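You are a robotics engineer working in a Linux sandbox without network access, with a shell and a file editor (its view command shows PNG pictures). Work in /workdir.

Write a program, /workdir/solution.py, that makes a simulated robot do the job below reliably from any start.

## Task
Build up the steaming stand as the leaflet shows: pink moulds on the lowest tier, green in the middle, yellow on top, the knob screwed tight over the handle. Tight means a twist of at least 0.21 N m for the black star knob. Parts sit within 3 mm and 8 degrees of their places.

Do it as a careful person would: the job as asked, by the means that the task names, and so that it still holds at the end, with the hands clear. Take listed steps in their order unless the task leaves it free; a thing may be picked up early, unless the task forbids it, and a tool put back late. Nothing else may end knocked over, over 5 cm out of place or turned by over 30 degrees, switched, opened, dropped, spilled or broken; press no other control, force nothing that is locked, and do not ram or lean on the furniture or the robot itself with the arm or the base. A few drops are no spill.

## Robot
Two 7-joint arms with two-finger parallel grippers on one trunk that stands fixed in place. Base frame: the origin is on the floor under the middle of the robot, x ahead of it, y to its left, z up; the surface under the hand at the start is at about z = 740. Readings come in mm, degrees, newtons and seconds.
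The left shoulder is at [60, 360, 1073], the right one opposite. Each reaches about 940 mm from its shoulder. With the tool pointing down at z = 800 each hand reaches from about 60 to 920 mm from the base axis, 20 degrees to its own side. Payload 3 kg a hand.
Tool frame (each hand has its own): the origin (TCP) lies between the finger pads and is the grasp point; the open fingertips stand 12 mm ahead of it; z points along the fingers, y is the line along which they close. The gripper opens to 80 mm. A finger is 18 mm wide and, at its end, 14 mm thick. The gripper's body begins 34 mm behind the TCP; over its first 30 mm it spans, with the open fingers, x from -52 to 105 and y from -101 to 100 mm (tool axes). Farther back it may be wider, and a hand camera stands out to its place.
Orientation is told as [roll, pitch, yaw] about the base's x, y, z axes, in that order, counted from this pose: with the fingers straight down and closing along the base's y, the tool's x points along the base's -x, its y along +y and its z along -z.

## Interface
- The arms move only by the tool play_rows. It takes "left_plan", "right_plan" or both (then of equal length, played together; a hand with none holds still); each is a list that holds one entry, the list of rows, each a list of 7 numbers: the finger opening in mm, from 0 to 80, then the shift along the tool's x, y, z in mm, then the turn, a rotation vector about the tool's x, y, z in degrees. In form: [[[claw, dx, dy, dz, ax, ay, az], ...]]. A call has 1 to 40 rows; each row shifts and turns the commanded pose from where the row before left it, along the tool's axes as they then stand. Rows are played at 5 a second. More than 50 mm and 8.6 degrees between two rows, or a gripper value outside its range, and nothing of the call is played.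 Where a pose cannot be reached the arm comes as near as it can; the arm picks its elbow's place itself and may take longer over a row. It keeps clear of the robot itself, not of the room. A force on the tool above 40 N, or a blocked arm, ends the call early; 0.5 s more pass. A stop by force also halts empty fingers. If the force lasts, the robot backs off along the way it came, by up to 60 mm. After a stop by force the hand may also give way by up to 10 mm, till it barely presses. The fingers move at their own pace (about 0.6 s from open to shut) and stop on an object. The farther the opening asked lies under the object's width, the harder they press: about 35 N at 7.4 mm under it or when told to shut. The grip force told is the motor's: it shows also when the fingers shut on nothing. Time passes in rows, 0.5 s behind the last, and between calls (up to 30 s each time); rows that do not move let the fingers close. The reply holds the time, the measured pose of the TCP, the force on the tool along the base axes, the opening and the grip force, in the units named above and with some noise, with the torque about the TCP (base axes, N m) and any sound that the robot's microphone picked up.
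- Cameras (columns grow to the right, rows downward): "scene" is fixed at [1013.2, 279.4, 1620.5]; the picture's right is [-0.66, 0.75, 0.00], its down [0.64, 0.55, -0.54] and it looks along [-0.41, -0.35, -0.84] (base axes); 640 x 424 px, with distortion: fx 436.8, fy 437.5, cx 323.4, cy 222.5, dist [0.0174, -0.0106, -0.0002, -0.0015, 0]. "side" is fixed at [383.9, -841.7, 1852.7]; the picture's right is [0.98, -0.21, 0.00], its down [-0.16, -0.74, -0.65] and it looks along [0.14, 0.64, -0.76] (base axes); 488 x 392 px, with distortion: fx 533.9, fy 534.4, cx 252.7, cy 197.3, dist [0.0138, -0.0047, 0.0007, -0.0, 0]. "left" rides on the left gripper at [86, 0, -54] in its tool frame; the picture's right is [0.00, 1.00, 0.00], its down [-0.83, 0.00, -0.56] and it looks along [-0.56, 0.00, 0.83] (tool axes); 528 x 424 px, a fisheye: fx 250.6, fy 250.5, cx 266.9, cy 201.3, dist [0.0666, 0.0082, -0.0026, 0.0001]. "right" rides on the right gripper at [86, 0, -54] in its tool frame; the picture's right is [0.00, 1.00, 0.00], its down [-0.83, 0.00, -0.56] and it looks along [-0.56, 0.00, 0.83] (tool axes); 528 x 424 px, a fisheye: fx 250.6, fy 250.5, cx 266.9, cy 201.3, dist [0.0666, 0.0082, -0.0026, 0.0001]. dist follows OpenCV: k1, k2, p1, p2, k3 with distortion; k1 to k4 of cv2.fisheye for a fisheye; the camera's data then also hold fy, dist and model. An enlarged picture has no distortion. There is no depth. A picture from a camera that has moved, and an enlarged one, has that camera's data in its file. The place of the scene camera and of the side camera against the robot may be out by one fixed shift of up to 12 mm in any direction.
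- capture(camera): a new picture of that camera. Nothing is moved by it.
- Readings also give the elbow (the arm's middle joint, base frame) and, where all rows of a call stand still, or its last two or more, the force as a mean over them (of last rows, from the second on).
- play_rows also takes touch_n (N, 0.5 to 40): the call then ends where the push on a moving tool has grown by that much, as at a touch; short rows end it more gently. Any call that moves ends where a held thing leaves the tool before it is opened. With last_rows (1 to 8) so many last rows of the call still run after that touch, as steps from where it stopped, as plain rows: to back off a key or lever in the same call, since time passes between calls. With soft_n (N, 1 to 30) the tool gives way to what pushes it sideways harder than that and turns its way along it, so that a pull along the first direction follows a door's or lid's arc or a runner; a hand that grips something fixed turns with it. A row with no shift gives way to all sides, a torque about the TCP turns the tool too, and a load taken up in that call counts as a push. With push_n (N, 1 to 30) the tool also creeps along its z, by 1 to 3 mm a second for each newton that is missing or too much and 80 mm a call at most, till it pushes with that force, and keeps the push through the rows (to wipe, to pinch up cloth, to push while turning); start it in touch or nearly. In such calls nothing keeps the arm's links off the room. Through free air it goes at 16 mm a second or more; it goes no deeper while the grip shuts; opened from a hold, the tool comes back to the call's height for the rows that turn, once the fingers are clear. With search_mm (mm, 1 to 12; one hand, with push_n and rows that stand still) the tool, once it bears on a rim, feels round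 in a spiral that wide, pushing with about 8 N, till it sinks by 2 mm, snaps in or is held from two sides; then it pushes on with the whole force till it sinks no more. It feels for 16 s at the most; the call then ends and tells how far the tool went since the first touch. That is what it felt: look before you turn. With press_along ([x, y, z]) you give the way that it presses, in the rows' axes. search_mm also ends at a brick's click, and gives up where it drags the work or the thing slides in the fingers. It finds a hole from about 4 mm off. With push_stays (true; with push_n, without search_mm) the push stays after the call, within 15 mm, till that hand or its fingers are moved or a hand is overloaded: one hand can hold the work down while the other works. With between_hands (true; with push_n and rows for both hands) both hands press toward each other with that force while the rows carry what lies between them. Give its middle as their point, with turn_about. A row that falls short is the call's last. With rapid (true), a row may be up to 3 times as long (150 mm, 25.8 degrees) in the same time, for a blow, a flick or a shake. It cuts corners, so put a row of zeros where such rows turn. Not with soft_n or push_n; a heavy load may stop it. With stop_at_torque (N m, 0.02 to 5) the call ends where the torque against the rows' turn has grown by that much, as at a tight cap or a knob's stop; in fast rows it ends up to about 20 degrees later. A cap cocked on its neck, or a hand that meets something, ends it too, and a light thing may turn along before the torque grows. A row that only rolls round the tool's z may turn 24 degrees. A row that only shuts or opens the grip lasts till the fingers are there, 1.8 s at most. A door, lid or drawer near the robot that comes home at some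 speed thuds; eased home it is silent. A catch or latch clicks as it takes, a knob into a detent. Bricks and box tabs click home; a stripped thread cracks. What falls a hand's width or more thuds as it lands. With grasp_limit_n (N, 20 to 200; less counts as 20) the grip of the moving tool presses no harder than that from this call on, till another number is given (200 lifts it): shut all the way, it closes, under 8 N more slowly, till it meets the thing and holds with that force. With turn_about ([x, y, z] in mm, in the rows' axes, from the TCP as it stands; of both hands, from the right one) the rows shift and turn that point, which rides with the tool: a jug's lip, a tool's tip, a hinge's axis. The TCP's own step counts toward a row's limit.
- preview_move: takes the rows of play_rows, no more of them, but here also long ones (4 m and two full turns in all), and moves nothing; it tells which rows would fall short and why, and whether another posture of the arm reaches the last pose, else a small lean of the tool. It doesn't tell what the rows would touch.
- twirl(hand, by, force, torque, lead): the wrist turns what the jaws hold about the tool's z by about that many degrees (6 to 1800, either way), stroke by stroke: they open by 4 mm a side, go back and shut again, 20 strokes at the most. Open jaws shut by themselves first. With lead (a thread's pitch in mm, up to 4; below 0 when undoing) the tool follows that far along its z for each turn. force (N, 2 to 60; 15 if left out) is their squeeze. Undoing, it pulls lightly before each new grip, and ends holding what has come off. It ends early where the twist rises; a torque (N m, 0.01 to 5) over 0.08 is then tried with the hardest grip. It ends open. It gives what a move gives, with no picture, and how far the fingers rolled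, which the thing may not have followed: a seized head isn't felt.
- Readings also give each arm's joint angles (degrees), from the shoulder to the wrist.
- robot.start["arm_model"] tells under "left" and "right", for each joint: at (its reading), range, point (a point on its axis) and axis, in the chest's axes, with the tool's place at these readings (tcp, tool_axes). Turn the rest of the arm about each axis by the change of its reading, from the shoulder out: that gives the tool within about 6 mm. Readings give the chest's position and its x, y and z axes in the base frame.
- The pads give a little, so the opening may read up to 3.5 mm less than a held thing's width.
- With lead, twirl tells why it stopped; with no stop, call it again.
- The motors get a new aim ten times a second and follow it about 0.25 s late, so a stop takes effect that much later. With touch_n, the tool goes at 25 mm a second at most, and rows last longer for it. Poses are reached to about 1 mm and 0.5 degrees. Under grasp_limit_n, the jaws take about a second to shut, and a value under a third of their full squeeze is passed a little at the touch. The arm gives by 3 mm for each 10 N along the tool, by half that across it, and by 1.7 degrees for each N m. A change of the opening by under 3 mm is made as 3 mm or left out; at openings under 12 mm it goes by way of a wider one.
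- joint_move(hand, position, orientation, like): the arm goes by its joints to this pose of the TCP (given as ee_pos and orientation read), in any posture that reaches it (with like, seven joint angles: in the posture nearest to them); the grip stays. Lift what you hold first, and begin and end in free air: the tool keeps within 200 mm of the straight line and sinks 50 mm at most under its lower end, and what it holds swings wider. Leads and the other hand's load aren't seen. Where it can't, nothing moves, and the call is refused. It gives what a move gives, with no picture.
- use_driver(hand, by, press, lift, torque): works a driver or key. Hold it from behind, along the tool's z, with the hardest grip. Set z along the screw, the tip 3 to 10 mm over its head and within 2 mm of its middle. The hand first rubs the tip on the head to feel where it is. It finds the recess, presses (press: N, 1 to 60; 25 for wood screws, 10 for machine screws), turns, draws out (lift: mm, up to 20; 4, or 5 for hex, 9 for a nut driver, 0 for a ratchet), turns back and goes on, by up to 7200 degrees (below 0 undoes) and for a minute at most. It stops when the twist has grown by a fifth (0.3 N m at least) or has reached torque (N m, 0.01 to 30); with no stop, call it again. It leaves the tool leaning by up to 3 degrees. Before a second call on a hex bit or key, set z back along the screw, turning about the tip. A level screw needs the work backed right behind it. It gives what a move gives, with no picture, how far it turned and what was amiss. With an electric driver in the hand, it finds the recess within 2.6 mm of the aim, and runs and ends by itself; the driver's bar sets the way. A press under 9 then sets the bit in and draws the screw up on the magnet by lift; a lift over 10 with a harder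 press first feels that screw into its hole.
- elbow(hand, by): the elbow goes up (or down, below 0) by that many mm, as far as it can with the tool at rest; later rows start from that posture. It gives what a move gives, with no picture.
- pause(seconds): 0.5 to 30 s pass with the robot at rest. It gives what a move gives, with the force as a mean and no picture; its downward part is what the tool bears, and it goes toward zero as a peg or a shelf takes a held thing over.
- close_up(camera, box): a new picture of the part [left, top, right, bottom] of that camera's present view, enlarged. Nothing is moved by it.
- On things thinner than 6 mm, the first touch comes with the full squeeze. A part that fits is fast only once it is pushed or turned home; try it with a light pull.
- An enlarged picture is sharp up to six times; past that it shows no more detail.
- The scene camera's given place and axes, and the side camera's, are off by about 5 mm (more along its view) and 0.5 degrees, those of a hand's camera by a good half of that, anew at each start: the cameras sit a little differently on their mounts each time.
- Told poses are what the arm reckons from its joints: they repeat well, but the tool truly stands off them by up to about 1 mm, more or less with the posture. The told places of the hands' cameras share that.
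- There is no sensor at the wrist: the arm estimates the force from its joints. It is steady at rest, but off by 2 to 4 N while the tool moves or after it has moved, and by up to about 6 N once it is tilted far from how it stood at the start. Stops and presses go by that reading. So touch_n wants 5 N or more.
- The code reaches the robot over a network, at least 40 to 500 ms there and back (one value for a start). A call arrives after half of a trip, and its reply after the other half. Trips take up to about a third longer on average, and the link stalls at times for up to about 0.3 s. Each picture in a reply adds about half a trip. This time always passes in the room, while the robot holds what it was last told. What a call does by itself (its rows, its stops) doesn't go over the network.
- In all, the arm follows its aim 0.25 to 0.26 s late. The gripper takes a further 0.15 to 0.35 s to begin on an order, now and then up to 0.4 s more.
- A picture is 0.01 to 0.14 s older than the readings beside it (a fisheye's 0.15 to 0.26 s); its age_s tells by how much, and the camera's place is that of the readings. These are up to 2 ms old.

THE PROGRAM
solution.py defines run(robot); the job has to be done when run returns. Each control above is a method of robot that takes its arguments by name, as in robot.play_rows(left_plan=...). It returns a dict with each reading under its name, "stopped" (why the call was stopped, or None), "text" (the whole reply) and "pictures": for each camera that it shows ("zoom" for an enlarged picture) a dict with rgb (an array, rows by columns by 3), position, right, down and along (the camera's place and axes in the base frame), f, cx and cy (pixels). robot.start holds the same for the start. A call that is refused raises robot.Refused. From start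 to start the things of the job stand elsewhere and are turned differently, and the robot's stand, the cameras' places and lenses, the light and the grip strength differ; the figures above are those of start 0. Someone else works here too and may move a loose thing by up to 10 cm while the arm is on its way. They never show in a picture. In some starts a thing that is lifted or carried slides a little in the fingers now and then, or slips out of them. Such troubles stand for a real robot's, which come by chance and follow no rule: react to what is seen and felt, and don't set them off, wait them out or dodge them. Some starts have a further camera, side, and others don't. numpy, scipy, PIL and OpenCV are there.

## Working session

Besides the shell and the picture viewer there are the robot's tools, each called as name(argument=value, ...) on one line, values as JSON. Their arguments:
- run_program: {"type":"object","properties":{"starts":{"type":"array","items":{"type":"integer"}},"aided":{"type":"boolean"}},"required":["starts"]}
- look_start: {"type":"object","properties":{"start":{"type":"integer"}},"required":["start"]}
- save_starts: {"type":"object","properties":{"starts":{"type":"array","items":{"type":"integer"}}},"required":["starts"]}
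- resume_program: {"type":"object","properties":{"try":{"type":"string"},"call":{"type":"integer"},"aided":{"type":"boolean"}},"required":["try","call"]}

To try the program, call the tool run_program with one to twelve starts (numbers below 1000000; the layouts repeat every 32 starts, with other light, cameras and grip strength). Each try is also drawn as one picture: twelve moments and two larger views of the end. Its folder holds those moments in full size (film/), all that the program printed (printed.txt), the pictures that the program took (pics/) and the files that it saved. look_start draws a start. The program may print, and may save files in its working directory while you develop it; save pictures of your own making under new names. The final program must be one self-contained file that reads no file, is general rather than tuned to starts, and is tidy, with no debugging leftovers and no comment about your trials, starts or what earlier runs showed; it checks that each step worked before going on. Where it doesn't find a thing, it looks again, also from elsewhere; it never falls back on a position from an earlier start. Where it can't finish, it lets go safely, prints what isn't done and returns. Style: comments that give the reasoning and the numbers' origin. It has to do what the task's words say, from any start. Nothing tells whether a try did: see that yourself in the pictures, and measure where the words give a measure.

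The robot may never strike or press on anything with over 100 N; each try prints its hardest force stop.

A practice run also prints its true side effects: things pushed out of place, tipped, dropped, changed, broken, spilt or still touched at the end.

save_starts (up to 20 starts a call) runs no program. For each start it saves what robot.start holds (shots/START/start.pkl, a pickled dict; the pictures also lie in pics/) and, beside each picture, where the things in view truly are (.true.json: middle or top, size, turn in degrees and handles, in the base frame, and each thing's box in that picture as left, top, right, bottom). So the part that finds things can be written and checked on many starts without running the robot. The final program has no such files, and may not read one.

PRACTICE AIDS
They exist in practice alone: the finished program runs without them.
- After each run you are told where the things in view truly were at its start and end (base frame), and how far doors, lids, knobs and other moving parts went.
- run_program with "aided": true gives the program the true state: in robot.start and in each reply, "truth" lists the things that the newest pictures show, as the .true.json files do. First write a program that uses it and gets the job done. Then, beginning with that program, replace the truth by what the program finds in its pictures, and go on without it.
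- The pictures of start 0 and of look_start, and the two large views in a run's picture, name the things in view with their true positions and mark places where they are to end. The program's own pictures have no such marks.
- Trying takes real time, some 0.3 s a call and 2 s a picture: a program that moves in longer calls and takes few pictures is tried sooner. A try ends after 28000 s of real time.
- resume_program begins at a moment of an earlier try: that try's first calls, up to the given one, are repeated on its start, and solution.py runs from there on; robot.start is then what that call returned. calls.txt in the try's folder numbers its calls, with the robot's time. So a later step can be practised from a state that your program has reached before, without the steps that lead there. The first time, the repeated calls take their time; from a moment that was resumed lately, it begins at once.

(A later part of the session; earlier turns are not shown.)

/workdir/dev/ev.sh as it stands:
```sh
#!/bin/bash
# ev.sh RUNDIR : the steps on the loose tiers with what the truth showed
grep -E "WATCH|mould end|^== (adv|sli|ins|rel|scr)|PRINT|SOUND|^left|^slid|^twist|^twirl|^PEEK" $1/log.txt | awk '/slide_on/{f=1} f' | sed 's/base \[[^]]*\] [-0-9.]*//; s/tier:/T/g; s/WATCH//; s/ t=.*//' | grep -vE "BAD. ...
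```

run_program(starts=[15,17,19,21], aided=true)

```text
start 15: the program ran to its end; ended at 1391 s after 424 calls; force stops 0; side effects: none; picture: runs/045_start15/film.png
truly, at the start (base frame, mm): steaming stand base middle [650.0, -29.0, 837.0], turned -90.0 degrees; pink nest mould middle [496.0, 116.0, 753.0], turned 77.0 degrees; pink nest mould middle [881.0, -289.0, 753.0], turned 96.0 degrees; pink nest mould middle [731.0, 205.0, 753.0], turned 44.0 degrees; pink nest mould middle [522.0, -293.0, 753.0], turned 29.0 degrees; steaming tier middle [843.0, 51.0, 763.0], turned -93.0 degrees; green nest mould middle [596.0, 141.0, 753.0], turned -133.0 degrees; green nest mould middle [417.0, -86.0, 753.0], turned 178.0 degrees; green nest mould middle [710.0, -157.0, 753.0], turned 27.0 degrees; green nest mould middle [856.0, 237.0, 753.0], turned -1.0 degrees; steaming tier middle [851.0, -160.0, 763.0], turned -90.0 degrees; yellow nest mould middle [372.0, 148.0, 753.0], turned -7.0 degrees; yellow nest mould middle [567.0, -174.0, 753.0], turned -176.0 degrees; yellow nest mould middle [612.0, -277.0, 753.0], turned -177.0 degrees; yellow nest mould middle [683.0, 103.0, 753.0], turned -93.0 degrees; wooden lifting handle middle [464.0, -7.0, 747.0], turned 177.0 degrees
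truly, at the end (base frame, mm): steaming stand base middle [650.0, -30.0, 837.0], turned -91.0 degrees; pink nest mould middle [611.0, 11.0, 775.0], turned -83.0 degrees; pink nest mould middle [689.0, -71.0, 775.0], turned 164.0 degrees; pink nest mould middle [691.0, 9.0, 775.0], turned -149.0 degrees; pink nest mould middle [609.0, -69.0, 775.0], turned 157.0 degrees; steaming tier middle [650.0, -30.0, 883.0], turned -1.0 degrees; green nest mould middle [688.0, -71.0, 821.0], turned 16.0 degrees; green nest mould middle [608.0, -68.0, 821.0], turned 48.0 degrees; green nest mould middle [612.0, 12.0, 821.0], turned -136.0 degrees; green nest mould middle [691.0, 9.0, 821.0], turned 177.0 degrees; steaming tier middle [650.0, -30.0, 837.0], turned -92.0 degrees; yellow nest mould middle [610.0, 10.0, 867.0], turned 162.0 degrees; yellow nest mould middle [610.0, -70.0, 867.0], turned 142.0 degrees; yellow nest mould middle [689.0, -71.0, 867.0], turned 143.0 degrees; yellow nest mould middle [690.0, 9.0, 867.0], turned -84.0 degrees; wooden lifting handle middle [650.0, -30.0, 913.0], turned 179.0 degrees
[345s c172] Setback: the green mould is no longer where it was seen.
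[909s c342] Setback: the knob does not get tight.
[1123s c381] Setback: the knob does not get tight.
[1383s c419] Setback: the knob does not get tight.
[1391s c423] Not done, because the knob does not get tight. Still to go on: 1 x knob.

start 17: the program ran to its end; ended at 1563 s after 538 calls; force stops 3, the hardest at 40 N; side effects: ss knob is still touched; picture: runs/045_start17/film.png
truly, at the start (base frame, mm): steaming stand base middle [665.0, -23.0, 837.0], turned -86.0 degrees; pink nest mould middle [555.0, 140.0, 753.0], turned -99.0 degrees; pink nest mould middle [462.0, -235.0, 753.0], turned -173.0 degrees; pink nest mould middle [718.0, 205.0, 753.0], turned -144.0 degrees; pink nest mould middle [549.0, -280.0, 753.0], turned -172.0 degrees; steaming tier middle [833.0, 74.0, 763.0], turned -90.0 degrees; green nest mould middle [428.0, 115.0, 753.0], turned -8.0 degrees; green nest mould middle [463.0, 9.0, 753.0], turned 29.0 degrees; green nest mould middle [640.0, -166.0, 753.0], turned 74.0 degrees; green nest mould middle [855.0, 243.0, 753.0], turned -27.0 degrees; steaming tier middle [856.0, -162.0, 763.0], turned -91.0 degrees; yellow nest mould middle [494.0, 218.0, 753.0], turned 90.0 degrees; yellow nest mould middle [633.0, -267.0, 753.0], turned 58.0 degrees; yellow nest mould middle [841.0, -292.0, 753.0], turned 33.0 degrees; yellow nest mould middle [679.0, 118.0, 753.0], turned 90.0 degrees; wooden lifting handle middle [549.0, -39.0, 747.0], turned -95.0 degrees
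truly, at the end (base frame, mm): steaming stand base middle [441.0, -2.0, 839.0], turned -86.0 degrees; pink nest mould middle [483.0, -38.0, 776.0], turned -100.0 degrees; pink nest mould middle [398.0, 37.0, 777.0], turned 13.0 degrees; pink nest mould middle [478.0, 42.0, 777.0], turned 16.0 degrees; pink nest mould middle [404.0, -43.0, 776.0], turned 138.0 degrees; steaming tier middle [442.0, -2.0, 884.0], turned -81.0 degrees; green nest mould middle [479.0, -38.0, 828.0], turned -164.0 degrees; green nest mould middle [475.0, 41.0, 828.0], turned 94.0 degrees; green nest mould middle [394.0, 35.0, 829.0], turned -124.0 degrees; green nest mould middle [667.0, -69.0, 753.0], turned -86.0 degrees; steaming tier middle [441.0, -2.0, 838.0], turned -85.0 degrees; yellow nest mould middle [485.0, -36.0, 873.0], turned 168.0 degrees; yellow nest mould middle [397.0, 29.0, 874.0], turned -122.0 degrees; yellow nest mould middle [426.0, -37.0, 877.0], turned 73.0 degrees; yellow nest mould middle [478.0, 44.0, 874.0], turned 149.0 degrees; wooden lifting handle middle [442.0, -2.0, 914.0], turned 3.0 degrees
[223s c91] Setback: the pink mould slipped out of the fingers.
[712s c304] Setback: a yellow mould does not sit in its ring.
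[788s c340] Setback: a yellow mould does not sit in its ring.
[863s c376] Setback: a yellow mould does not sit in its ring.
[940s c412] Setback: a yellow mould does not sit in its ring.
[1496s c503] Setback: the knob does not get tight.
[1513s c513] Setback: a yellow mould does not sit in its ring.
[1549s c528] Setback: the left arm was stopped on its way: stopped in row 13 (left hand): the force on the tool passed its limit at 40 N (the readings are from after the stop); the commanded pose is now the measured one.
[1555s c532] Setback: the left arm was stopped on its way: stopped in row 4 (left hand): the force on the tool passed its limit at 40 N (the readings are from after the stop); the commanded pose is now the measured one.
[1562s c536] Setback: the left arm was stopped on its way: stopped in row 4 (left hand): the force on the tool passed its limit at 40 N (the readings are from after the stop); the commanded pose is now the measured one.
[1562s c537] Not done, because the left arm was stopped on its way: stopped in row 13 (left hand): the force on the tool passed its limit at 40 N (the readings are from after the stop); the commanded pose is now the measured one. Still to go on: 1 x yellow mould, 1 x knob.

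start 19: the program ran to its end; ended at 1227 s after 411 calls; force stops 0; side effects: none; picture: runs/045_start19/film.png
truly, at the start (base frame, mm): steaming stand base middle [649.0, -79.0, 837.0], turned -169.0 degrees; pink nest mould middle [496.0, 76.0, 753.0], turned 79.0 degrees; pink nest mould middle [426.0, -231.0, 753.0], turned -139.0 degrees; pink nest mould middle [731.0, 155.0, 753.0], turned 44.0 degrees; pink nest mould middle [509.0, -231.0, 753.0], turned 0.0 degrees; steaming tier middle [846.0, 24.0, 763.0], turned -100.0 degrees; green nest mould middle [637.0, 159.0, 753.0], turned -87.0 degrees; green nest mould middle [539.0, -348.0, 753.0], turned 46.0 degrees; green nest mould middle [728.0, -254.0, 753.0], turned 39.0 degrees; green nest mould middle [394.0, 62.0, 753.0], turned 132.0 degrees; steaming tier middle [856.0, -213.0, 763.0], turned -89.0 degrees; yellow nest mould middle [683.0, 59.0, 753.0], turned -140.0 degrees; yellow nest mould middle [628.0, -221.0, 753.0], turned -42.0 degrees; yellow nest mould middle [860.0, -335.0, 753.0], turned 7.0 degrees; yellow nest mould middle [577.0, 71.0, 753.0], turned 19.0 degrees; wooden lifting handle middle [448.0, -106.0, 747.0], turned -104.0 degrees
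truly, at the end (base frame, mm): steaming stand base middle [648.0, -79.0, 837.0], turned -169.0 degrees; pink nest mould middle [695.0, -111.0, 775.0], turned -32.0 degrees; pink nest mould middle [616.0, -125.0, 775.0], turned 151.0 degrees; pink nest mould middle [602.0, -47.0, 775.0], turned 164.0 degrees; pink nest mould middle [680.0, -32.0, 775.0], turned 100.0 degrees; steaming tier middle [649.0, -78.0, 883.0], turned -170.0 degrees; green nest mould middle [602.0, -46.0, 821.0], turned -127.0 degrees; green nest mould middle [616.0, -124.0, 821.0], turned -135.0 degrees; green nest mould middle [681.0, -32.0, 821.0], turned 9.0 degrees; green nest mould middle [695.0, -111.0, 821.0], turned 162.0 degrees; steaming tier middle [648.0, -79.0, 837.0], turned -80.0 degrees; yellow nest mould middle [603.0, -45.0, 867.0], turned -131.0 degrees; yellow nest mould middle [682.0, -32.0, 867.0], turned 98.0 degrees; yellow nest mould middle [617.0, -125.0, 867.0], turned 157.0 degrees; yellow nest mould middle [695.0, -111.0, 867.0], turned -149.0 degrees; wooden lifting handle middle [649.0, -79.0, 913.0], turned -169.0 degrees
[855s c329] Setback: the knob does not get tight.
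[1055s c368] Setback: the knob does not get tight.
[1218s c406] Setback: the knob does not get tight.
[1226s c410] Not done, because the knob does not get tight. Still to go on: 1 x knob.

start 21: the program ran to its end; ended at 950 s after 406 calls; force stops 3, the hardest at 40 N; side effects: ss handle is still touched; ss knob is still touched; picture: runs/045_start21/film.png
truly, at the start (base frame, mm): steaming stand base middle [664.0, -17.0, 837.0], turned 4.0 degrees; pink nest mould middle [684.0, 195.0, 753.0], turned -75.0 degrees; pink nest mould middle [561.0, -268.0, 753.0], turned -74.0 degrees; pink nest mould middle [464.0, 146.0, 753.0], turned -12.0 degrees; pink nest mould middle [420.0, -196.0, 753.0], turned 151.0 degrees; steaming tier middle [836.0, 75.0, 763.0], turned -97.0 degrees; green nest mould middle [517.0, 225.0, 753.0], turned -81.0 degrees; green nest mould middle [521.0, -121.0, 753.0], turned -5.0 degrees; green nest mould middle [731.0, -175.0, 753.0], turned 44.0 degrees; green nest mould middle [865.0, 216.0, 753.0], turned -15.0 degrees; steaming tier middle [854.0, -155.0, 763.0], turned -89.0 degrees; yellow nest mould middle [452.0, -9.0, 753.0], turned -48.0 degrees; yellow nest mould middle [632.0, -160.0, 753.0], turned -15.0 degrees; yellow nest mould middle [722.0, -278.0, 753.0], turned -39.0 degrees; yellow nest mould middle [600.0, 175.0, 753.0], turned 67.0 degrees; wooden lifting handle middle [535.0, 9.0, 747.0], turned -79.0 degrees
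truly, at the end (base frame, mm): steaming stand base middle [472.0, 33.0, 838.0], turned 9.0 degrees; pink nest mould middle [425.0, 66.0, 775.0], turned 54.0 degrees; pink nest mould middle [504.0, 78.0, 775.0], turned -50.0 degrees; pink nest mould middle [517.0, -1.0, 775.0], turned -29.0 degrees; pink nest mould middle [438.0, -14.0, 776.0], turned 77.0 degrees; steaming tier middle [472.0, 33.0, 837.0], turned 8.0 degrees; green nest mould middle [514.0, -4.0, 827.0], turned 32.0 degrees; green nest mould middle [434.0, -11.0, 827.0], turned 113.0 degrees; green nest mould middle [430.0, 68.0, 827.0], turned -104.0 degrees; green nest mould middle [509.0, 80.0, 827.0], turned -117.0 degrees; steaming tier middle [472.0, 33.0, 883.0], turned -75.0 degrees; yellow nest mould middle [527.0, -21.0, 876.0], turned 131.0 degrees; yellow nest mould middle [502.0, 56.0, 876.0], turned -140.0 degrees; yellow nest mould middle [426.0, 63.0, 873.0], turned -151.0 degrees; yellow nest mould middle [442.0, -13.0, 873.0], turned 169.0 degrees; wooden lifting handle middle [472.0, 33.0, 914.0], turned -80.0 degrees
[329s c148] Setback: the fingers met something on their way down to the green mould.
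[893s c370] Setback: the knob does not get tight.
[932s c392] Setback: the post is no longer where it was seen.
[938s c396] Setback: the right arm was stopped on its way: stopped in row 5 (right hand): the force on the tool passed its limit at 40 N (the readings are from after the stop); the commanded pose is now the measured one.
[944s c400] Setback: the right arm was stopped on its way: stopped in row 4 (right hand): the force on the tool passed its limit at 40 N (the readings are from after the stop); the commanded pose is now the measured one.
[949s c404] Setback: the right arm was stopped on its way: stopped in row 4 (right hand): the force on the tool passed its limit at 40 N (the readings are from after the stop); the commanded pose is now the measured one.
[949s c405] Not done, because the right arm was stopped on its way: stopped in row 5 (right hand): the force on the tool passed its limit at 40 N (the readings are from after the stop); the commanded pose is now the measured one. Still to go on: 1 x knob.
```

```bash
cd /workdir; for s in 15 17 19 21; do echo "=== $s"; grep -E "CALL twirl|^twist|PRINT" runs/045_start$s/log.txt | sed "s/'hand.*'by'/by/; s/, 'force.*1.25}//; s/stopped: .*//" | cut -c1-170 | head -19; done
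```

```text
=== 15
PRINT Setback: the green mould is no longer where it was seen.
   CALL twirl {by: 1000.0 | the twist at the wrist rose to the torque asked for | fingers rolled: 95.0 strokes: 4 
   CALL twirl {by: 1000.0 | the twist at the wrist rose to the torque asked for | fingers rolled: 2.0 strokes: 2 
   CALL twirl {by: 1000.0 | the twist at the wrist rose to the torque asked for | fingers rolled: 23.0 strokes: 2 
   CALL twirl {by: 1000.0 | the twist at the wrist rose to the torque asked for | fingers rolled: 19.0 strokes: 2 
   CALL twirl {by: 1000.0 | the twist at the wrist rose to the torque asked for | fingers rolled: 62.0 strokes: 4 
   CALL twirl {by: 1000.0 | the twist at the wrist rose to the torque asked for | fingers rolled: 32.0 strokes: 2 
   CALL twirl {by: 1000.0 | the twist at the wrist rose to the torque asked for | fingers rolled: 9.0 strokes: 2 
   CALL twirl {by: 1000.0 | the twist at the wrist rose to the torque asked for | fingers rolled: 240.0 strokes: 10 
   CALL twirl {by: 1000.0 | the twist at the wrist rose to the torque asked for | fingers rolled: 13.0 strokes: 2 
   CALL twirl {by: 1000.0 | the twist at the wrist rose to the torque asked for | fingers rolled: 251.0 strokes: 10 
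PRINT Setback: the knob does not get tight.
   CALL twirl {by: 1000.0 | the twist at the wrist rose to the torque asked for | fingers rolled: 71.0 strokes: 3 
   CALL twirl {by: 1000.0 | the twist at the wrist rose to the torque asked for | fingers rolled: 158.0 strokes: 6 
   CALL twirl {by: 1000.0 | the twist at the wrist rose to the torque asked for | fingers rolled: 78.0 strokes: 4 
   CALL twirl {by: 1000.0 | the twist at the wrist rose to the torque asked for | fingers rolled: 3.0 strokes: 2 
   CALL twirl {by: 1000.0 | the twist at the wrist rose to the torque asked for | fingers rolled: 13.0 strokes: 2 
   CALL twirl {by: 1000.0 | the twist at the wrist rose to the torque asked for | fingers rolled: 33.0 strokes: 2 
   CALL twirl {by: 1000.0 | the twist at the wrist rose to the torque asked for | fingers rolled: 3.0 strokes: 2 
=== 17
PRINT Setback: the pink mould slipped out of the fingers.
PRINT Setback: a yellow mould does not sit in its ring.
PRINT Setback: a yellow mould does not sit in its ring.
PRINT Setback: a yellow mould does not sit in its ring.
PRINT Setback: a yellow mould does not sit in its ring.
   CALL twirl {by: 1000.0 | None | fingers rolled: 298.0 strokes: 11
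   CALL twirl {by: 1000.0 | the twist at the wrist rose to the torque asked for | fingers rolled: 324.0 strokes: 8 
   CALL twirl {by: 1000.0 | None | fingers rolled: 263.0 strokes: 8
   CALL twirl {by: 1000.0 | the twist at the wrist rose to the torque asked for | fingers rolled: 634.0 strokes: 8 
   CALL twirl {by: 711.0 | the twist at the wrist rose to the torque asked for | fingers rolled: 535.0 strokes: 8 
   CALL twirl {by: 176.0 | the twist at the wrist rose to the torque asked for | fingers rolled: 28.0 strokes: 2 
   CALL twirl {by: 148.0 | the twist at the wrist rose to the torque asked for | fingers rolled: 0.0 strokes: 2 
   CALL twirl {by: 148.0 | the twist at the wrist rose to the torque asked for | fingers rolled: 0.0 strokes: 2 
   CALL twirl {by: 148.0 | the twist at the wrist rose to the torque asked for | fingers rolled: 0.0 strokes: 2 
   CALL twirl {by: 148.0 | the twist at the wrist rose to the torque asked for | fingers rolled: 0.0 strokes: 2 
PRINT Setback: the knob does not get tight.
PRINT Setback: a yellow mould does not sit in its ring.
PRINT Setback: the left arm was stopped on its way: stopped in row 13 (left hand): the force on the tool passed its limit at 40 N (the readings are from after the stop); 
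PRINT Setback: the left arm was stopped on its way: stopped in row 4 (left hand): the force on the tool passed its limit at 40 N (the readings are from after the stop); t
=== 19
   CALL twirl {by: 1000.0 | the twist at the wrist rose to the torque asked for | fingers rolled: 71.0 strokes: 3 
   CALL twirl {by: 1000.0 | the twist at the wrist rose to the torque asked for | fingers rolled: 150.0 strokes: 6 
   CALL twirl {by: 1000.0 | the twist at the wrist rose to the torque asked for | fingers rolled: 12.0 strokes: 2 
   CALL twirl {by: 1000.0 | the twist at the wrist rose to the torque asked for | fingers rolled: 13.0 strokes: 2 
   CALL twirl {by: 1000.0 | the twist at the wrist rose to the torque asked for | fingers rolled: 12.0 strokes: 2 
   CALL twirl {by: 1000.0 | the twist at the wrist rose to the torque asked for | fingers rolled: 19.0 strokes: 2 
   CALL twirl {by: 1000.0 | the twist at the wrist rose to the torque asked for | fingers rolled: 18.0 strokes: 2 
   CALL twirl {by: 1000.0 | the twist at the wrist rose to the torque asked for | fingers rolled: 8.0 strokes: 2 
   CALL twirl {by: 1000.0 | the twist at the wrist rose to the torque asked for | fingers rolled: 198.0 strokes: 8 
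   CALL twirl {by: 1000.0 | the twist at the wrist rose to the torque asked for | fingers rolled: 9.0 strokes: 2 
PRINT Setback: the knob does not get tight.
   CALL twirl {by: 1000.0 | the twist at the wrist rose to the torque asked for | fingers rolled: 75.0 strokes: 3 
   CALL twirl {by: 1000.0 | the twist at the wrist rose to the torque asked for | fingers rolled: 157.0 strokes: 6 
   CALL twirl {by: 1000.0 | the twist at the wrist rose to the torque asked for | fingers rolled: 9.0 strokes: 2 
   CALL twirl {by: 1000.0 | the twist at the wrist rose to the torque asked for | fingers rolled: 9.0 strokes: 2 
   CALL twirl {by: 1000.0 | the twist at the wrist rose to the torque asked for | fingers rolled: 9.0 strokes: 2 
   CALL twirl {by: 1000.0 | the twist at the wrist rose to the torque asked for | fingers rolled: 24.0 strokes: 2 
   CALL twirl {by: 1000.0 | the twist at the wrist rose to the torque asked for | fingers rolled: 9.0 strokes: 2 
   CALL twirl {by: 1000.0 | the twist at the wrist rose to the torque asked for | fingers rolled: 9.0 strokes: 2 
=== 21
PRINT Setback: the fingers met something on their way down to the green mould.
   CALL twirl {by: 1000.0 | the twist at the wrist rose to the torque asked for | fingers rolled: 64.0 strokes: 3 
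   CALL twirl {by: 1000.0 | the twist at the wrist rose to the torque asked for | fingers rolled: 2.0 strokes: 2 
   CALL twirl {by: 1000.0 | the twist at the wrist rose to the torque asked for | fingers rolled: 9.0 strokes: 2 
   CALL twirl {by: 1000.0 | the twist at the wrist rose to the torque asked for | fingers rolled: 23.0 strokes: 2 
   CALL twirl {by: 1000.0 | the twist at the wrist rose to the torque asked for | fingers rolled: 3.0 strokes: 2 
   CALL twirl {by: 1000.0 | the twist at the wrist rose to the torque asked for | fingers rolled: 2.0 strokes: 2 
   CALL twirl {by: 1000.0 | the twist at the wrist rose to the torque asked for | fingers rolled: 20.0 strokes: 2 
   CALL twirl {by: 1000.0 | the twist at the wrist rose to the torque asked for | fingers rolled: 9.0 strokes: 2 
   CALL twirl {by: 1000.0 | the twist at the wrist rose to the torque asked for | fingers rolled: 9.0 strokes: 2 
   CALL twirl {by: 1000.0 | the twist at the wrist rose to the torque asked for | fingers rolled: 9.0 strokes: 2 
PRINT Setback: the knob does not get tight.
PRINT Setback: the post is no longer where it was seen.
PRINT Setback: the right arm was stopped on its way: stopped in row 5 (right hand): the force on the tool passed its limit at 40 N (the readings are from after the stop);
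PRINT Setback: the right arm was stopped on its way: stopped in row 4 (right hand): the force on the tool passed its limit at 40 N (the readings are from after the stop);
PRINT Setback: the right arm was stopped on its way: stopped in row 4 (right hand): the force on the tool passed its limit at 40 N (the readings are from after the stop);
PRINT Not done, because the right arm was stopped on its way: stopped in row 5 (right hand): the force on the tool passed its limit at 40 N (the readings are from after t
```

```bash
cd /workdir; for s in 15 17 19 21; do echo "=== $s"; dev/ev.sh runs/045_start$s | grep -vE "^left|^slid|== insp|== slide|^twirl|^PEEK" | grep -E "BAD|dyaw|mould end|PRINT|screw|relay" | head -32 | cut -c1-150; done 2>&1 | head -150
```

```text
=== 15
mould end [ 0.42  0.36 -0.24]
mould end [-0.77  0.13 -0.14]
mould end [-0.37 -0.32  0.31]
PRINT Setback: the green mould is no longer where it was seen.
mould end [ 0.19 -0.58  0.32]
mould end [ 0.8  -0.09  0.85]
mould end [-0.61 -0.42 -0.35]
mould end [-0.01 -0.09  0.52]
mould end [-0.22 -0.08  0.35]
== screw_on c317
PRINT Setback: the knob does not get tight.
== screw_on c361
PRINT Setback: the knob does not get tight.
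== screw_on c399
PRINT Setback: the knob does not get tight.
PRINT Not done, because the knob does not get tight. Still to go on: 1 x knob.
=== 17
mould end [0.22 0.36 0.99]
mould end [-0.46  0.18 -0.7 ]
mould end [-0.12 -0.02  0.33]
mould end [-0.25  0.39 -0.45]
mould end [0.2  0.07 0.4 ]
mould end [ 0.43  0.29 -1.67]
mould end [ 0.72 -0.17  0.55]
    c286 BAD  Tz883 t0 y6 | g0:dz7 t30 dyaw25 | g1:dz6 t16 dyaw-5 | g2:dz6 t22 dyaw34 | Tz837 t0 y1 | y0:dz0 t0 dyaw56 | y3:dz0 t0 dyaw-11 | y1:dz5 t2
    c288 BAD  Tz883 t0 y6 | g0:dz7 t30 dyaw0 | g1:dz6 t16 dyaw0 | g2:dz6 t22 dyaw0 | Tz837 t0 y1 | y1:dz5 t22 dyaw0
mould end [ 0.21 -0.21  0.82]
    c302 BAD  Tz883 t0 y5 | g0:dz7 t30 dyaw0 | g1:dz6 t16 dyaw0 | g2:dz6 t22 dyaw0 | Tz837 t0 y1 | y1:dz5 t22 dyaw0
    c304 BAD  Tz883 t0 y5 | g0:dz7 t30 dyaw0 | g1:dz6 t16 dyaw0 | g2:dz6 t22 dyaw0 | Tz837 t0 y1 | y1:dz5 t22 dyaw0
PRINT Setback: a yellow mould does not sit in its ring.
    c307 BAD  Tz883 t0 y5 | g0:dz7 t30 dyaw0 | g1:dz6 t16 dyaw0 | g2:dz6 t22 dyaw0 | Tz837 t0 y1 | y1:dz5 t22 dyaw0
== relay c310
    c313 BAD  Tz883 t0 y5 | g0:dz7 t30 dyaw0 | g1:dz6 t16 dyaw0 | g2:dz6 t22 dyaw0 | Tz837 t0 y1 | y1:dz5 t22 dyaw0
    c324 BAD  Tz883 t0 y3 | g0:dz6 t30 dyaw1 | g1:dz6 t16 dyaw1 | g2:dz6 t22 dyaw1 | Tz837 t0 y1 | y0:dz0 t0 dyaw-7 | y2:dz6 t28 dyaw9 | y3:dz0 t0 dya
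    c330 BAD  Tz883 t0 y3 | g0:dz6 t30 dyaw0 | g1:dz6 t16 dyaw0 | g2:dz6 t22 dyaw0 | Tz837 t0 y1 | y2:dz6 t28 dyaw0
    c332 BAD  Tz883 t0 y3 | g0:dz6 t30 dyaw0 | g1:dz6 t16 dyaw0 | g2:dz6 t22 dyaw0 | Tz837 t0 y1 | y2:dz6 t28 dyaw0 | y1:dz10 t0 dyaw2
mould end [0.38 0.1  0.83]
    c338 BAD  Tz883 t0 y3 | g0:dz6 t30 dyaw0 | g1:dz6 t16 dyaw0 | g2:dz6 t22 dyaw0 | Tz837 t0 y1 | y2:dz6 t28 dyaw0
    c340 BAD  Tz883 t0 y3 | g0:dz6 t30 dyaw0 | g1:dz6 t16 dyaw0 | g2:dz6 t22 dyaw0 | Tz837 t0 y1 | y2:dz6 t28 dyaw0
PRINT Setback: a yellow mould does not sit in its ring.
    c344 BAD  Tz883 t0 y3 | g0:dz6 t30 dyaw0 | g1:dz6 t16 dyaw0 | g2:dz6 t22 dyaw0 | Tz837 t0 y1 | y2:dz6 t28 dyaw0
== relay c347
    c349 BAD  Tz883 t0 y3 | g0:dz6 t30 dyaw0 | g1:dz6 t16 dyaw0 | g2:dz6 t22 dyaw0 | Tz837 t0 y1 | y2:dz6 t28 dyaw0
    c360 BAD  Tz883 t0 y6 | g0:dz6 t30 dyaw0 | g1:dz6 t16 dyaw0 | g2:dz6 t22 dyaw0 | Tz837 t0 y1 | y3:dz5 t16 dyaw28
    c366 BAD  Tz883 t0 y6 | g0:dz6 t30 dyaw0 | g1:dz6 t16 dyaw0 | g2:dz6 t22 dyaw0 | Tz837 t0 y1 | y3:dz5 t16 dyaw0
    c368 BAD  Tz883 t0 y6 | g0:dz6 t30 dyaw0 | g1:dz6 t16 dyaw0 | g2:dz6 t22 dyaw0 | Tz837 t0 y1 | y2:dz11 t0 dyaw-4 | y3:dz5 t16 dyaw0
mould end [-0.56  0.68  0.2 ]
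    c374 BAD  Tz883 t0 y6 | g0:dz6 t30 dyaw0 | g1:dz6 t16 dyaw0 | g2:dz6 t22 dyaw0 | Tz837 t0 y1 | y3:dz5 t16 dyaw0
    c376 BAD  Tz883 t0 y6 | g0:dz6 t30 dyaw0 | g1:dz6 t16 dyaw0 | g2:dz6 t22 dyaw0 | Tz837 t0 y1 | y3:dz5 t16 dyaw0
=== 19
mould end [0.34 0.04 0.51]
mould end [-0.23  0.42 -0.5 ]
mould end [-0.35  0.37  0.88]
mould end [-0.55 -0.44  0.46]
mould end [ 0.5  -0.24  0.57]
mould end [-0.    0.34 -0.65]
mould end [-0.25  0.28  0.7 ]
mould end [0.01 0.47 1.05]
== screw_on c304
PRINT Setback: the knob does not get tight.
== screw_on c348
PRINT Setback: the knob does not get tight.
== screw_on c386
PRINT Setback: the knob does not get tight.
PRINT Not done, because the knob does not get tight. Still to go on: 1 x knob.
=== 21
PRINT Setback: the fingers met something on their way down to the green mould.
mould end [-0.21  0.32  0.93]
mould end [-0.73 -0.05 -0.66]
mould end [-0.04  0.71 -0.09]
mould end [0.01 0.36 0.66]
mould end [0.08 0.07 0.31]
mould end [ 0.12  0.31 -0.5 ]
mould end [-0.09 -0.06  0.16]
mould end [-0.45  0.23  0.92]
== screw_on c345
PRINT Setback: the knob does not get tight.
== screw_on c389
PRINT Setback: the post is no longer where it was seen.
PRINT Setback: the right arm was stopped on its way: stopped in row 5 (right hand): the force on the tool passed its limit at 40 N (the readings are f
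PRINT Setback: the right arm was stopped on its way: stopped in row 4 (right hand): the force on the tool passed its limit at 40 N (the readings are f
PRINT Setback: the right arm was stopped on its way: stopped in row 4 (right hand): the force on the tool passed its limit at 40 N (the readings are f
PRINT Not done, because the right arm was stopped on its way: stopped in row 5 (right hand): the force on the tool passed its limit at 40 N (the readi
```

```bash
cd /workdir; cat dev/replay.py | head -40; grep -A12 "== inspect c302" runs/045_start17/log.txt | cut -c1-150; grep -A8 "== inspect c199" runs/043_start11/log.txt | cut -c1-150; grep -B3 -A2 "c200 BAD" runs/040_start1/log.txt | cut -c1-150; grep -A3 "c199 BAD" runs/040_start9/log.txt | cut -c1-150
```

```text
import sys,pickle,numpy as np,cv2
sys.path.insert(0,'/workdir/dev')
from core import *
import core
np.set_printoptions(suppress=True,precision=2,linewidth=170)
class H: pass
def replay(path):
    pic,tool,side,mount,bias,brown,things,spread,others,bearing=pickle.load(open(path,'rb'))
    h=H();h.side=side;h.mount=mount;h.bias=bias;h.brown=brown;h.pose=np.r_[tool[0],0,0];h.axes=tool[1];h.width=tool[2]
    v=View(pic,h)
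    return v,[Thing(*t) for t in things],spread,[Thing(*t) for t in others],bearing
def over(v,things,others=None,scale=2,box=None,text='',pts=None):
    im=(255*(v.rgb/255.)**0.6).astype(np.uint8)
    im=cv2.resize(im,None,fx=scale,fy=scale,interpolation=cv2.INTER_CUBIC)
    P=v.outline(things,others)[0] if pts is None else pts
    for u,w in (v.project(P)+0.5)*scale-0.5:
        if abs(u)<5000 and abs(w)<5000: cv2.circle(im,(int(u*8),int(w*8)),10,(0,255,255),-1,cv2.LINE_AA,3)
    if box is not None:
        l,t,r,b=[int(x*scale) for x in box];im=im[t:b,l:r].copy()
    cv2.putText(im,text,(4,18),0,0.55,(255,255,0),1,cv2.LINE_AA)
    return im
def save(ims,path='/workdir/view/a.png',cols=3):
    from PIL import Image
    h=max(i.shape[0] for i in ims);w=max(i.shape[1] for i in ims)
    rows=(len(ims)+cols-1)//cols
    out=np.zeros((rows*h,min(cols,len(ims))*w,3),np.uint8)
    for k,i in enumerate(ims): out[k//cols*h:k//cols*h+i.shape[0],k%cols*w:k%cols*w+i.shape[1]]=i
    Image.fromarray(out).save(path)
== inspect c302 t=708
  play c303 right 6  -> [ 606.2    63.8  1005.6   320.07   44.7 ] w 63.6 F [ 0.4 -0.2 -1.7] J [ 22  33  33  92 -66  77 -62] 
   WATCH c304 BAD base [692.  -7.] -86.0 tier:z883 t0 y5 | g0:dz7 t30 dyaw0 | g1:dz6 t16 dyaw0 | g2:dz6 t22 dyaw0 | tier:z837 t0 y1 | y1:dz5 t22 dyaw0
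fit 231 right tier 5 m 0.86 s 0.7 at [691.34  -7.76 860.  ] yaw 9.0 lean 1.04 d [ 0.11 -0.15  0.  ]
fit 232 right yellow mould 1 m 0.56 s 1.0 at [725.37  38.26 854.  ] yaw 5.31 lean 0.0 d [0.78 0.26 0.  ]
seated yellow 0.56 1.0 1.0 0.82
fit 233 right yellow mould 1 m 0.63 s 1.0 at [720.93  43.91 855.03] yaw 5.6 lean 10.26 d [-3.66 -1.7  -0.1 ]
fit 234 right yellow mould 1 m 0.93 s 1.0 at [717.48  41.12 857.59] yaw 6.43 lean 20.95 d [-0.53 -0.68  2.45]
fit 235 right yellow mould 1 m 0.6 s 1.0 at [719.45  40.42 853.75] yaw 6.21 lean 9.02 d [ 1.45  6.22 -1.38]
fit 236 right yellow mould 1 m 0.59 s 1.0 at [727.1   32.65 853.58] yaw 5.27 lean 21.06 d [ 2.51  2.24 -1.55]
fit 237 right yellow mould 1 m 0.6 s 0.96 at [722.03  34.03 858.07] yaw 6.5 lean 18.65 d [-9.14 -0.17  2.93]
fit 238 right yellow mould 1 m 0.65 s 1.0 at [721.87  42.05 855.67] yaw 5.48 lean 8.85 d [-9.3   0.24  0.53]
fit 239 right yellow mould 1 m 0.72 s 0.99 at [720.08  38.86 858.42] yaw 5.73 lean 9.39 d [ 0.49 -0.4   4.42]
== inspect c199 t=380
  play c200 right 6  -> [592.3  149.7  959.82 319.98  44.7 ] w 64.0 F [-0.6  1.  -0.5] J [ 51  43   3  76 -50  73 -66] 
   WATCH c201 BAD base [680.  78.] -88.0 tier:z837 t0 y-4 | g3:dz5 t13 dyaw0
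fit 153 right tier 5 m 0.93 s 0.69 at [679.41  78.13 814.  ] yaw -1.81 lean 1.39 d [0.29 0.09 0.  ]
fit 154 right green mould 1 m 0.73 s 1.0 at [640.39  38.94 808.  ] yaw -3.56 lean 0.0 d [ 2.22 -0.47  0.  ]
seated green 0.73 1.0 0.92 2.27
fit 155 right green mould 1 m 1.0 s 1.0 at [720.39 116.81 808.  ] yaw 0.43 lean 0.0 d [-0.25 -0.04 -0.  ]
seated green 1.0 1.0 1.0 0.26
fit 156 right green mould 1 m 0.93 s 0.9 at [717.58  37.44 808.  ] yaw 0.45 lean 0.0 d [-0.54  0.55 -0.  ]
  play c197 right 1  -> [ 706.2  -180.9   832.58  130.1    43.9 ] w 63.8 F [-1.4 -0.9  0.2] J [-20  64  41  72   1  78  58] 
  play c198 right 1  -> [ 706.3  -180.9   832.68  130.1    43.9 ] w 63.8 F [-1.5 -0.9  0.3] J [-20  64  41  72   1  78  58] 
  play c199 right 6  -> [ 706.2  -181.6   888.08  130.1    43.9 ] w 63.8 F [-3.2 -0.5  1.2] J [-22  58  42  73   3  81  60] 
   WATCH c200 BAD base [ 666. -139.] -91.0 tier:z837 t0 y-1 | g3:dz6 t21 dyaw-3 | g0:dz0 t0 dyaw-3 | g1:dz9 t0 dyaw7 | g2:dz7 t43 dyaw10
fit 153 right tier 4 m 0.52 s 0.64 at [ 666.18 -142.43  814.01] yaw -3.42 lean 2.14 d [-0.1  -4.19  0.01]
fit 154 right tier 4 m 0.51 s 0.63 at [ 664.66 -143.3   814.  ] yaw -3.81 lean 1.01 d [ 4.63 -3.81  0.  ]
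   WATCH c199 BAD base [712. -16.] -83.0 tier:z837 t0 y3 | g0:dz10 t70 dyaw1 | g2:dz6 t21 dyaw34 | g3:dz0 t0 dyaw21 | g1:dz6 t18 dyaw-20
fit 149 right tier 4 m 0.62 s 0.62 at [711.95 -15.5  814.  ] yaw -170.25 lean 0.32 d [-0.12  0.11  0.  ]
fit 150 right tier 4 m 0.56 s 0.63 at [715.72 -11.14 814.  ] yaw -172.34 lean 1.28 d [1.15 0.72 0.  ]
PRINT Setback: the stand is no longer where it was seen.
```

```bash
cd /workdir; wc -l dev/src/*.py; cat dev/src/00* dev/src/10_parts.py 2>/dev/null | head -200
```

```text
   93 dev/src/10_parts.py
  351 dev/src/20_motion.py
  427 dev/src/30_vision.py
  670 dev/src/40_job.py
 1541 total
"""Builds up the steaming stand in the leaflet's order.

Four pink moulds, a tier, four green moulds, a tier, four yellow moulds, the handle, the knob.
Every part is found in the hand cameras' pictures, looked at again just before it is gripped,
measured in the fingers just before it is set down, and checked once it is let go.
Units are mm, degrees and newtons; places are in the robot's base frame.
"""
from dataclasses import dataclass, field, replace

import cv2
import numpy as np
from scipy.optimize import least_squares, linear_sum_assignment
from scipy.spatial.transform import Rotation

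# ---------------------------------------------------------------------------------------------
# The parts. Sizes are measured from enlarged pictures; heights count from a part's underside.
# ---------------------------------------------------------------------------------------------
TABLE = 740.0
WORKSPACE = ((240, -620), (970, 620))  # the corners of the part of the table that the hands can work on
COLOURS = ("pink", "green", "yellow")  # lowest tier first

MOULD_R, MOULD_H, MOULD_FOOT = 27.0, 26.0, 9.0  # the foot hangs through the ring
RING_IN, RING_OUT, RING_H = 22.9, 31.0, 3.0
RINGS = 40.0 * np.array([[1, 1], [-1, 1], [-1, -1], [1, -1]])  # on the square post's diagonals
SEATS = np.c_[RINGS, np.full(4, RING_H - MOULD_FOOT)]  # of the moulds on a tier
HUB_R, HUB_H, HOLE = 11.0, 46.0, 11.2
FOOT_R, FOOT_H, LOWEST_TIER = 70.0, 12.0, 28.0  # the lowest tier is fixed to the stand
POST, POST_TOP, STUD_R, STUD_TOP, PITCH = 10.0, 179.0, 4.0, 195.0, 1.25
HANDLE_L, HANDLE_W, HANDLE_H, HANDLE_R = 110.0, 17.7, 13.4, 12.8
KNOB_R, KNOB_H, KNOB_LOBES, KNOB_COLLAR = 16.0, 19.9, 8, 6.7
TURNS = 6  # the knob sinks over the stud by itself, all but this last part of its way
THREAD = TURNS * PITCH


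def turn(x=0.0, y=0.0, z=0.0):
    """The rotation matrix of a rotation vector in degrees."""
    return Rotation.from_rotvec([x, y, z], degrees=True).as_matrix()


def wrap(angle, period=360.0):
    return (angle + period / 2) % period - period / 2


def circle(radius, z, count, centre=(0.0, 0.0)):
    angle = np.arange(count) * 2 * np.pi / count
    return np.stack([centre[0] + radius * np.cos(angle), centre[1] + radius * np.sin(angle),
                     np.full(count, float(z))], -1)


@dataclass(eq=False)
class Thing:
    """A part: its kind, the middle of its underside and its axes (columns)."""
    kind: str
    at: np.ndarray
    axes: np.ndarray = field(default_factory=lambda: np.eye(3))
    colour: str = ""

    @property
    def name(self):
        return f"{self.colour} {self.kind}".strip()

    @property
    def yaw(self):
        return np.degrees(np.arctan2(self.axes[1, 0], self.axes[0, 0]))

    @property
    def lean(self):
        return np.degrees(np.arccos(np.clip(self.axes[2, 2], -1, 1)))

    def points(self, local):
        return self.at + np.asarray(local, float) @ self.axes.T

    def moved(self, at=None, axes=None):
        return replace(self, at=self.at if at is None else np.array(at, float),
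                       axes=self.axes if axes is None else axes)

    def cylinders(self):
        """The part as upright cylinders, rows of x, y, radius, bottom, top."""
        local = np.array(SOLIDS[self.kind])
        low = self.points(np.c_[local[:, :2], local[:, 3]])
        high = self.points(np.c_[local[:, :2], local[:, 4]])
        rise = local[:, 2] * np.sin(np.radians(self.lean))
        return np.c_[(low + high)[:, :2] / 2, local[:, 2],
                     np.minimum(low, high)[:, 2] - rise, np.maximum(low, high)[:, 2] + rise]


SOLIDS = {
    "mould": [(0, 0, MOULD_R, MOULD_FOOT, MOULD_H), (0, 0, RING_IN - 1, 0, MOULD_FOOT)],
    "tier": [(0, 0, HUB_R, 0, HUB_H)] + [(x, y, RING_OUT, 0, RING_H) for x, y in RINGS],
    "post": [(0, 0, FOOT_R, 0, FOOT_H), (0, 0, POST / 2 ** 0.5, 0, POST_TOP), (0, 0, STUD_R, 0, STUD_TOP)],
    "handle": [(x, 0, HANDLE_R, 0, HANDLE_H) for x in (-46, -30, -15, 0, 15, 30, 46)],
    "knob": [(0, 0, KNOB_R, 0, KNOB_H)],
}
```

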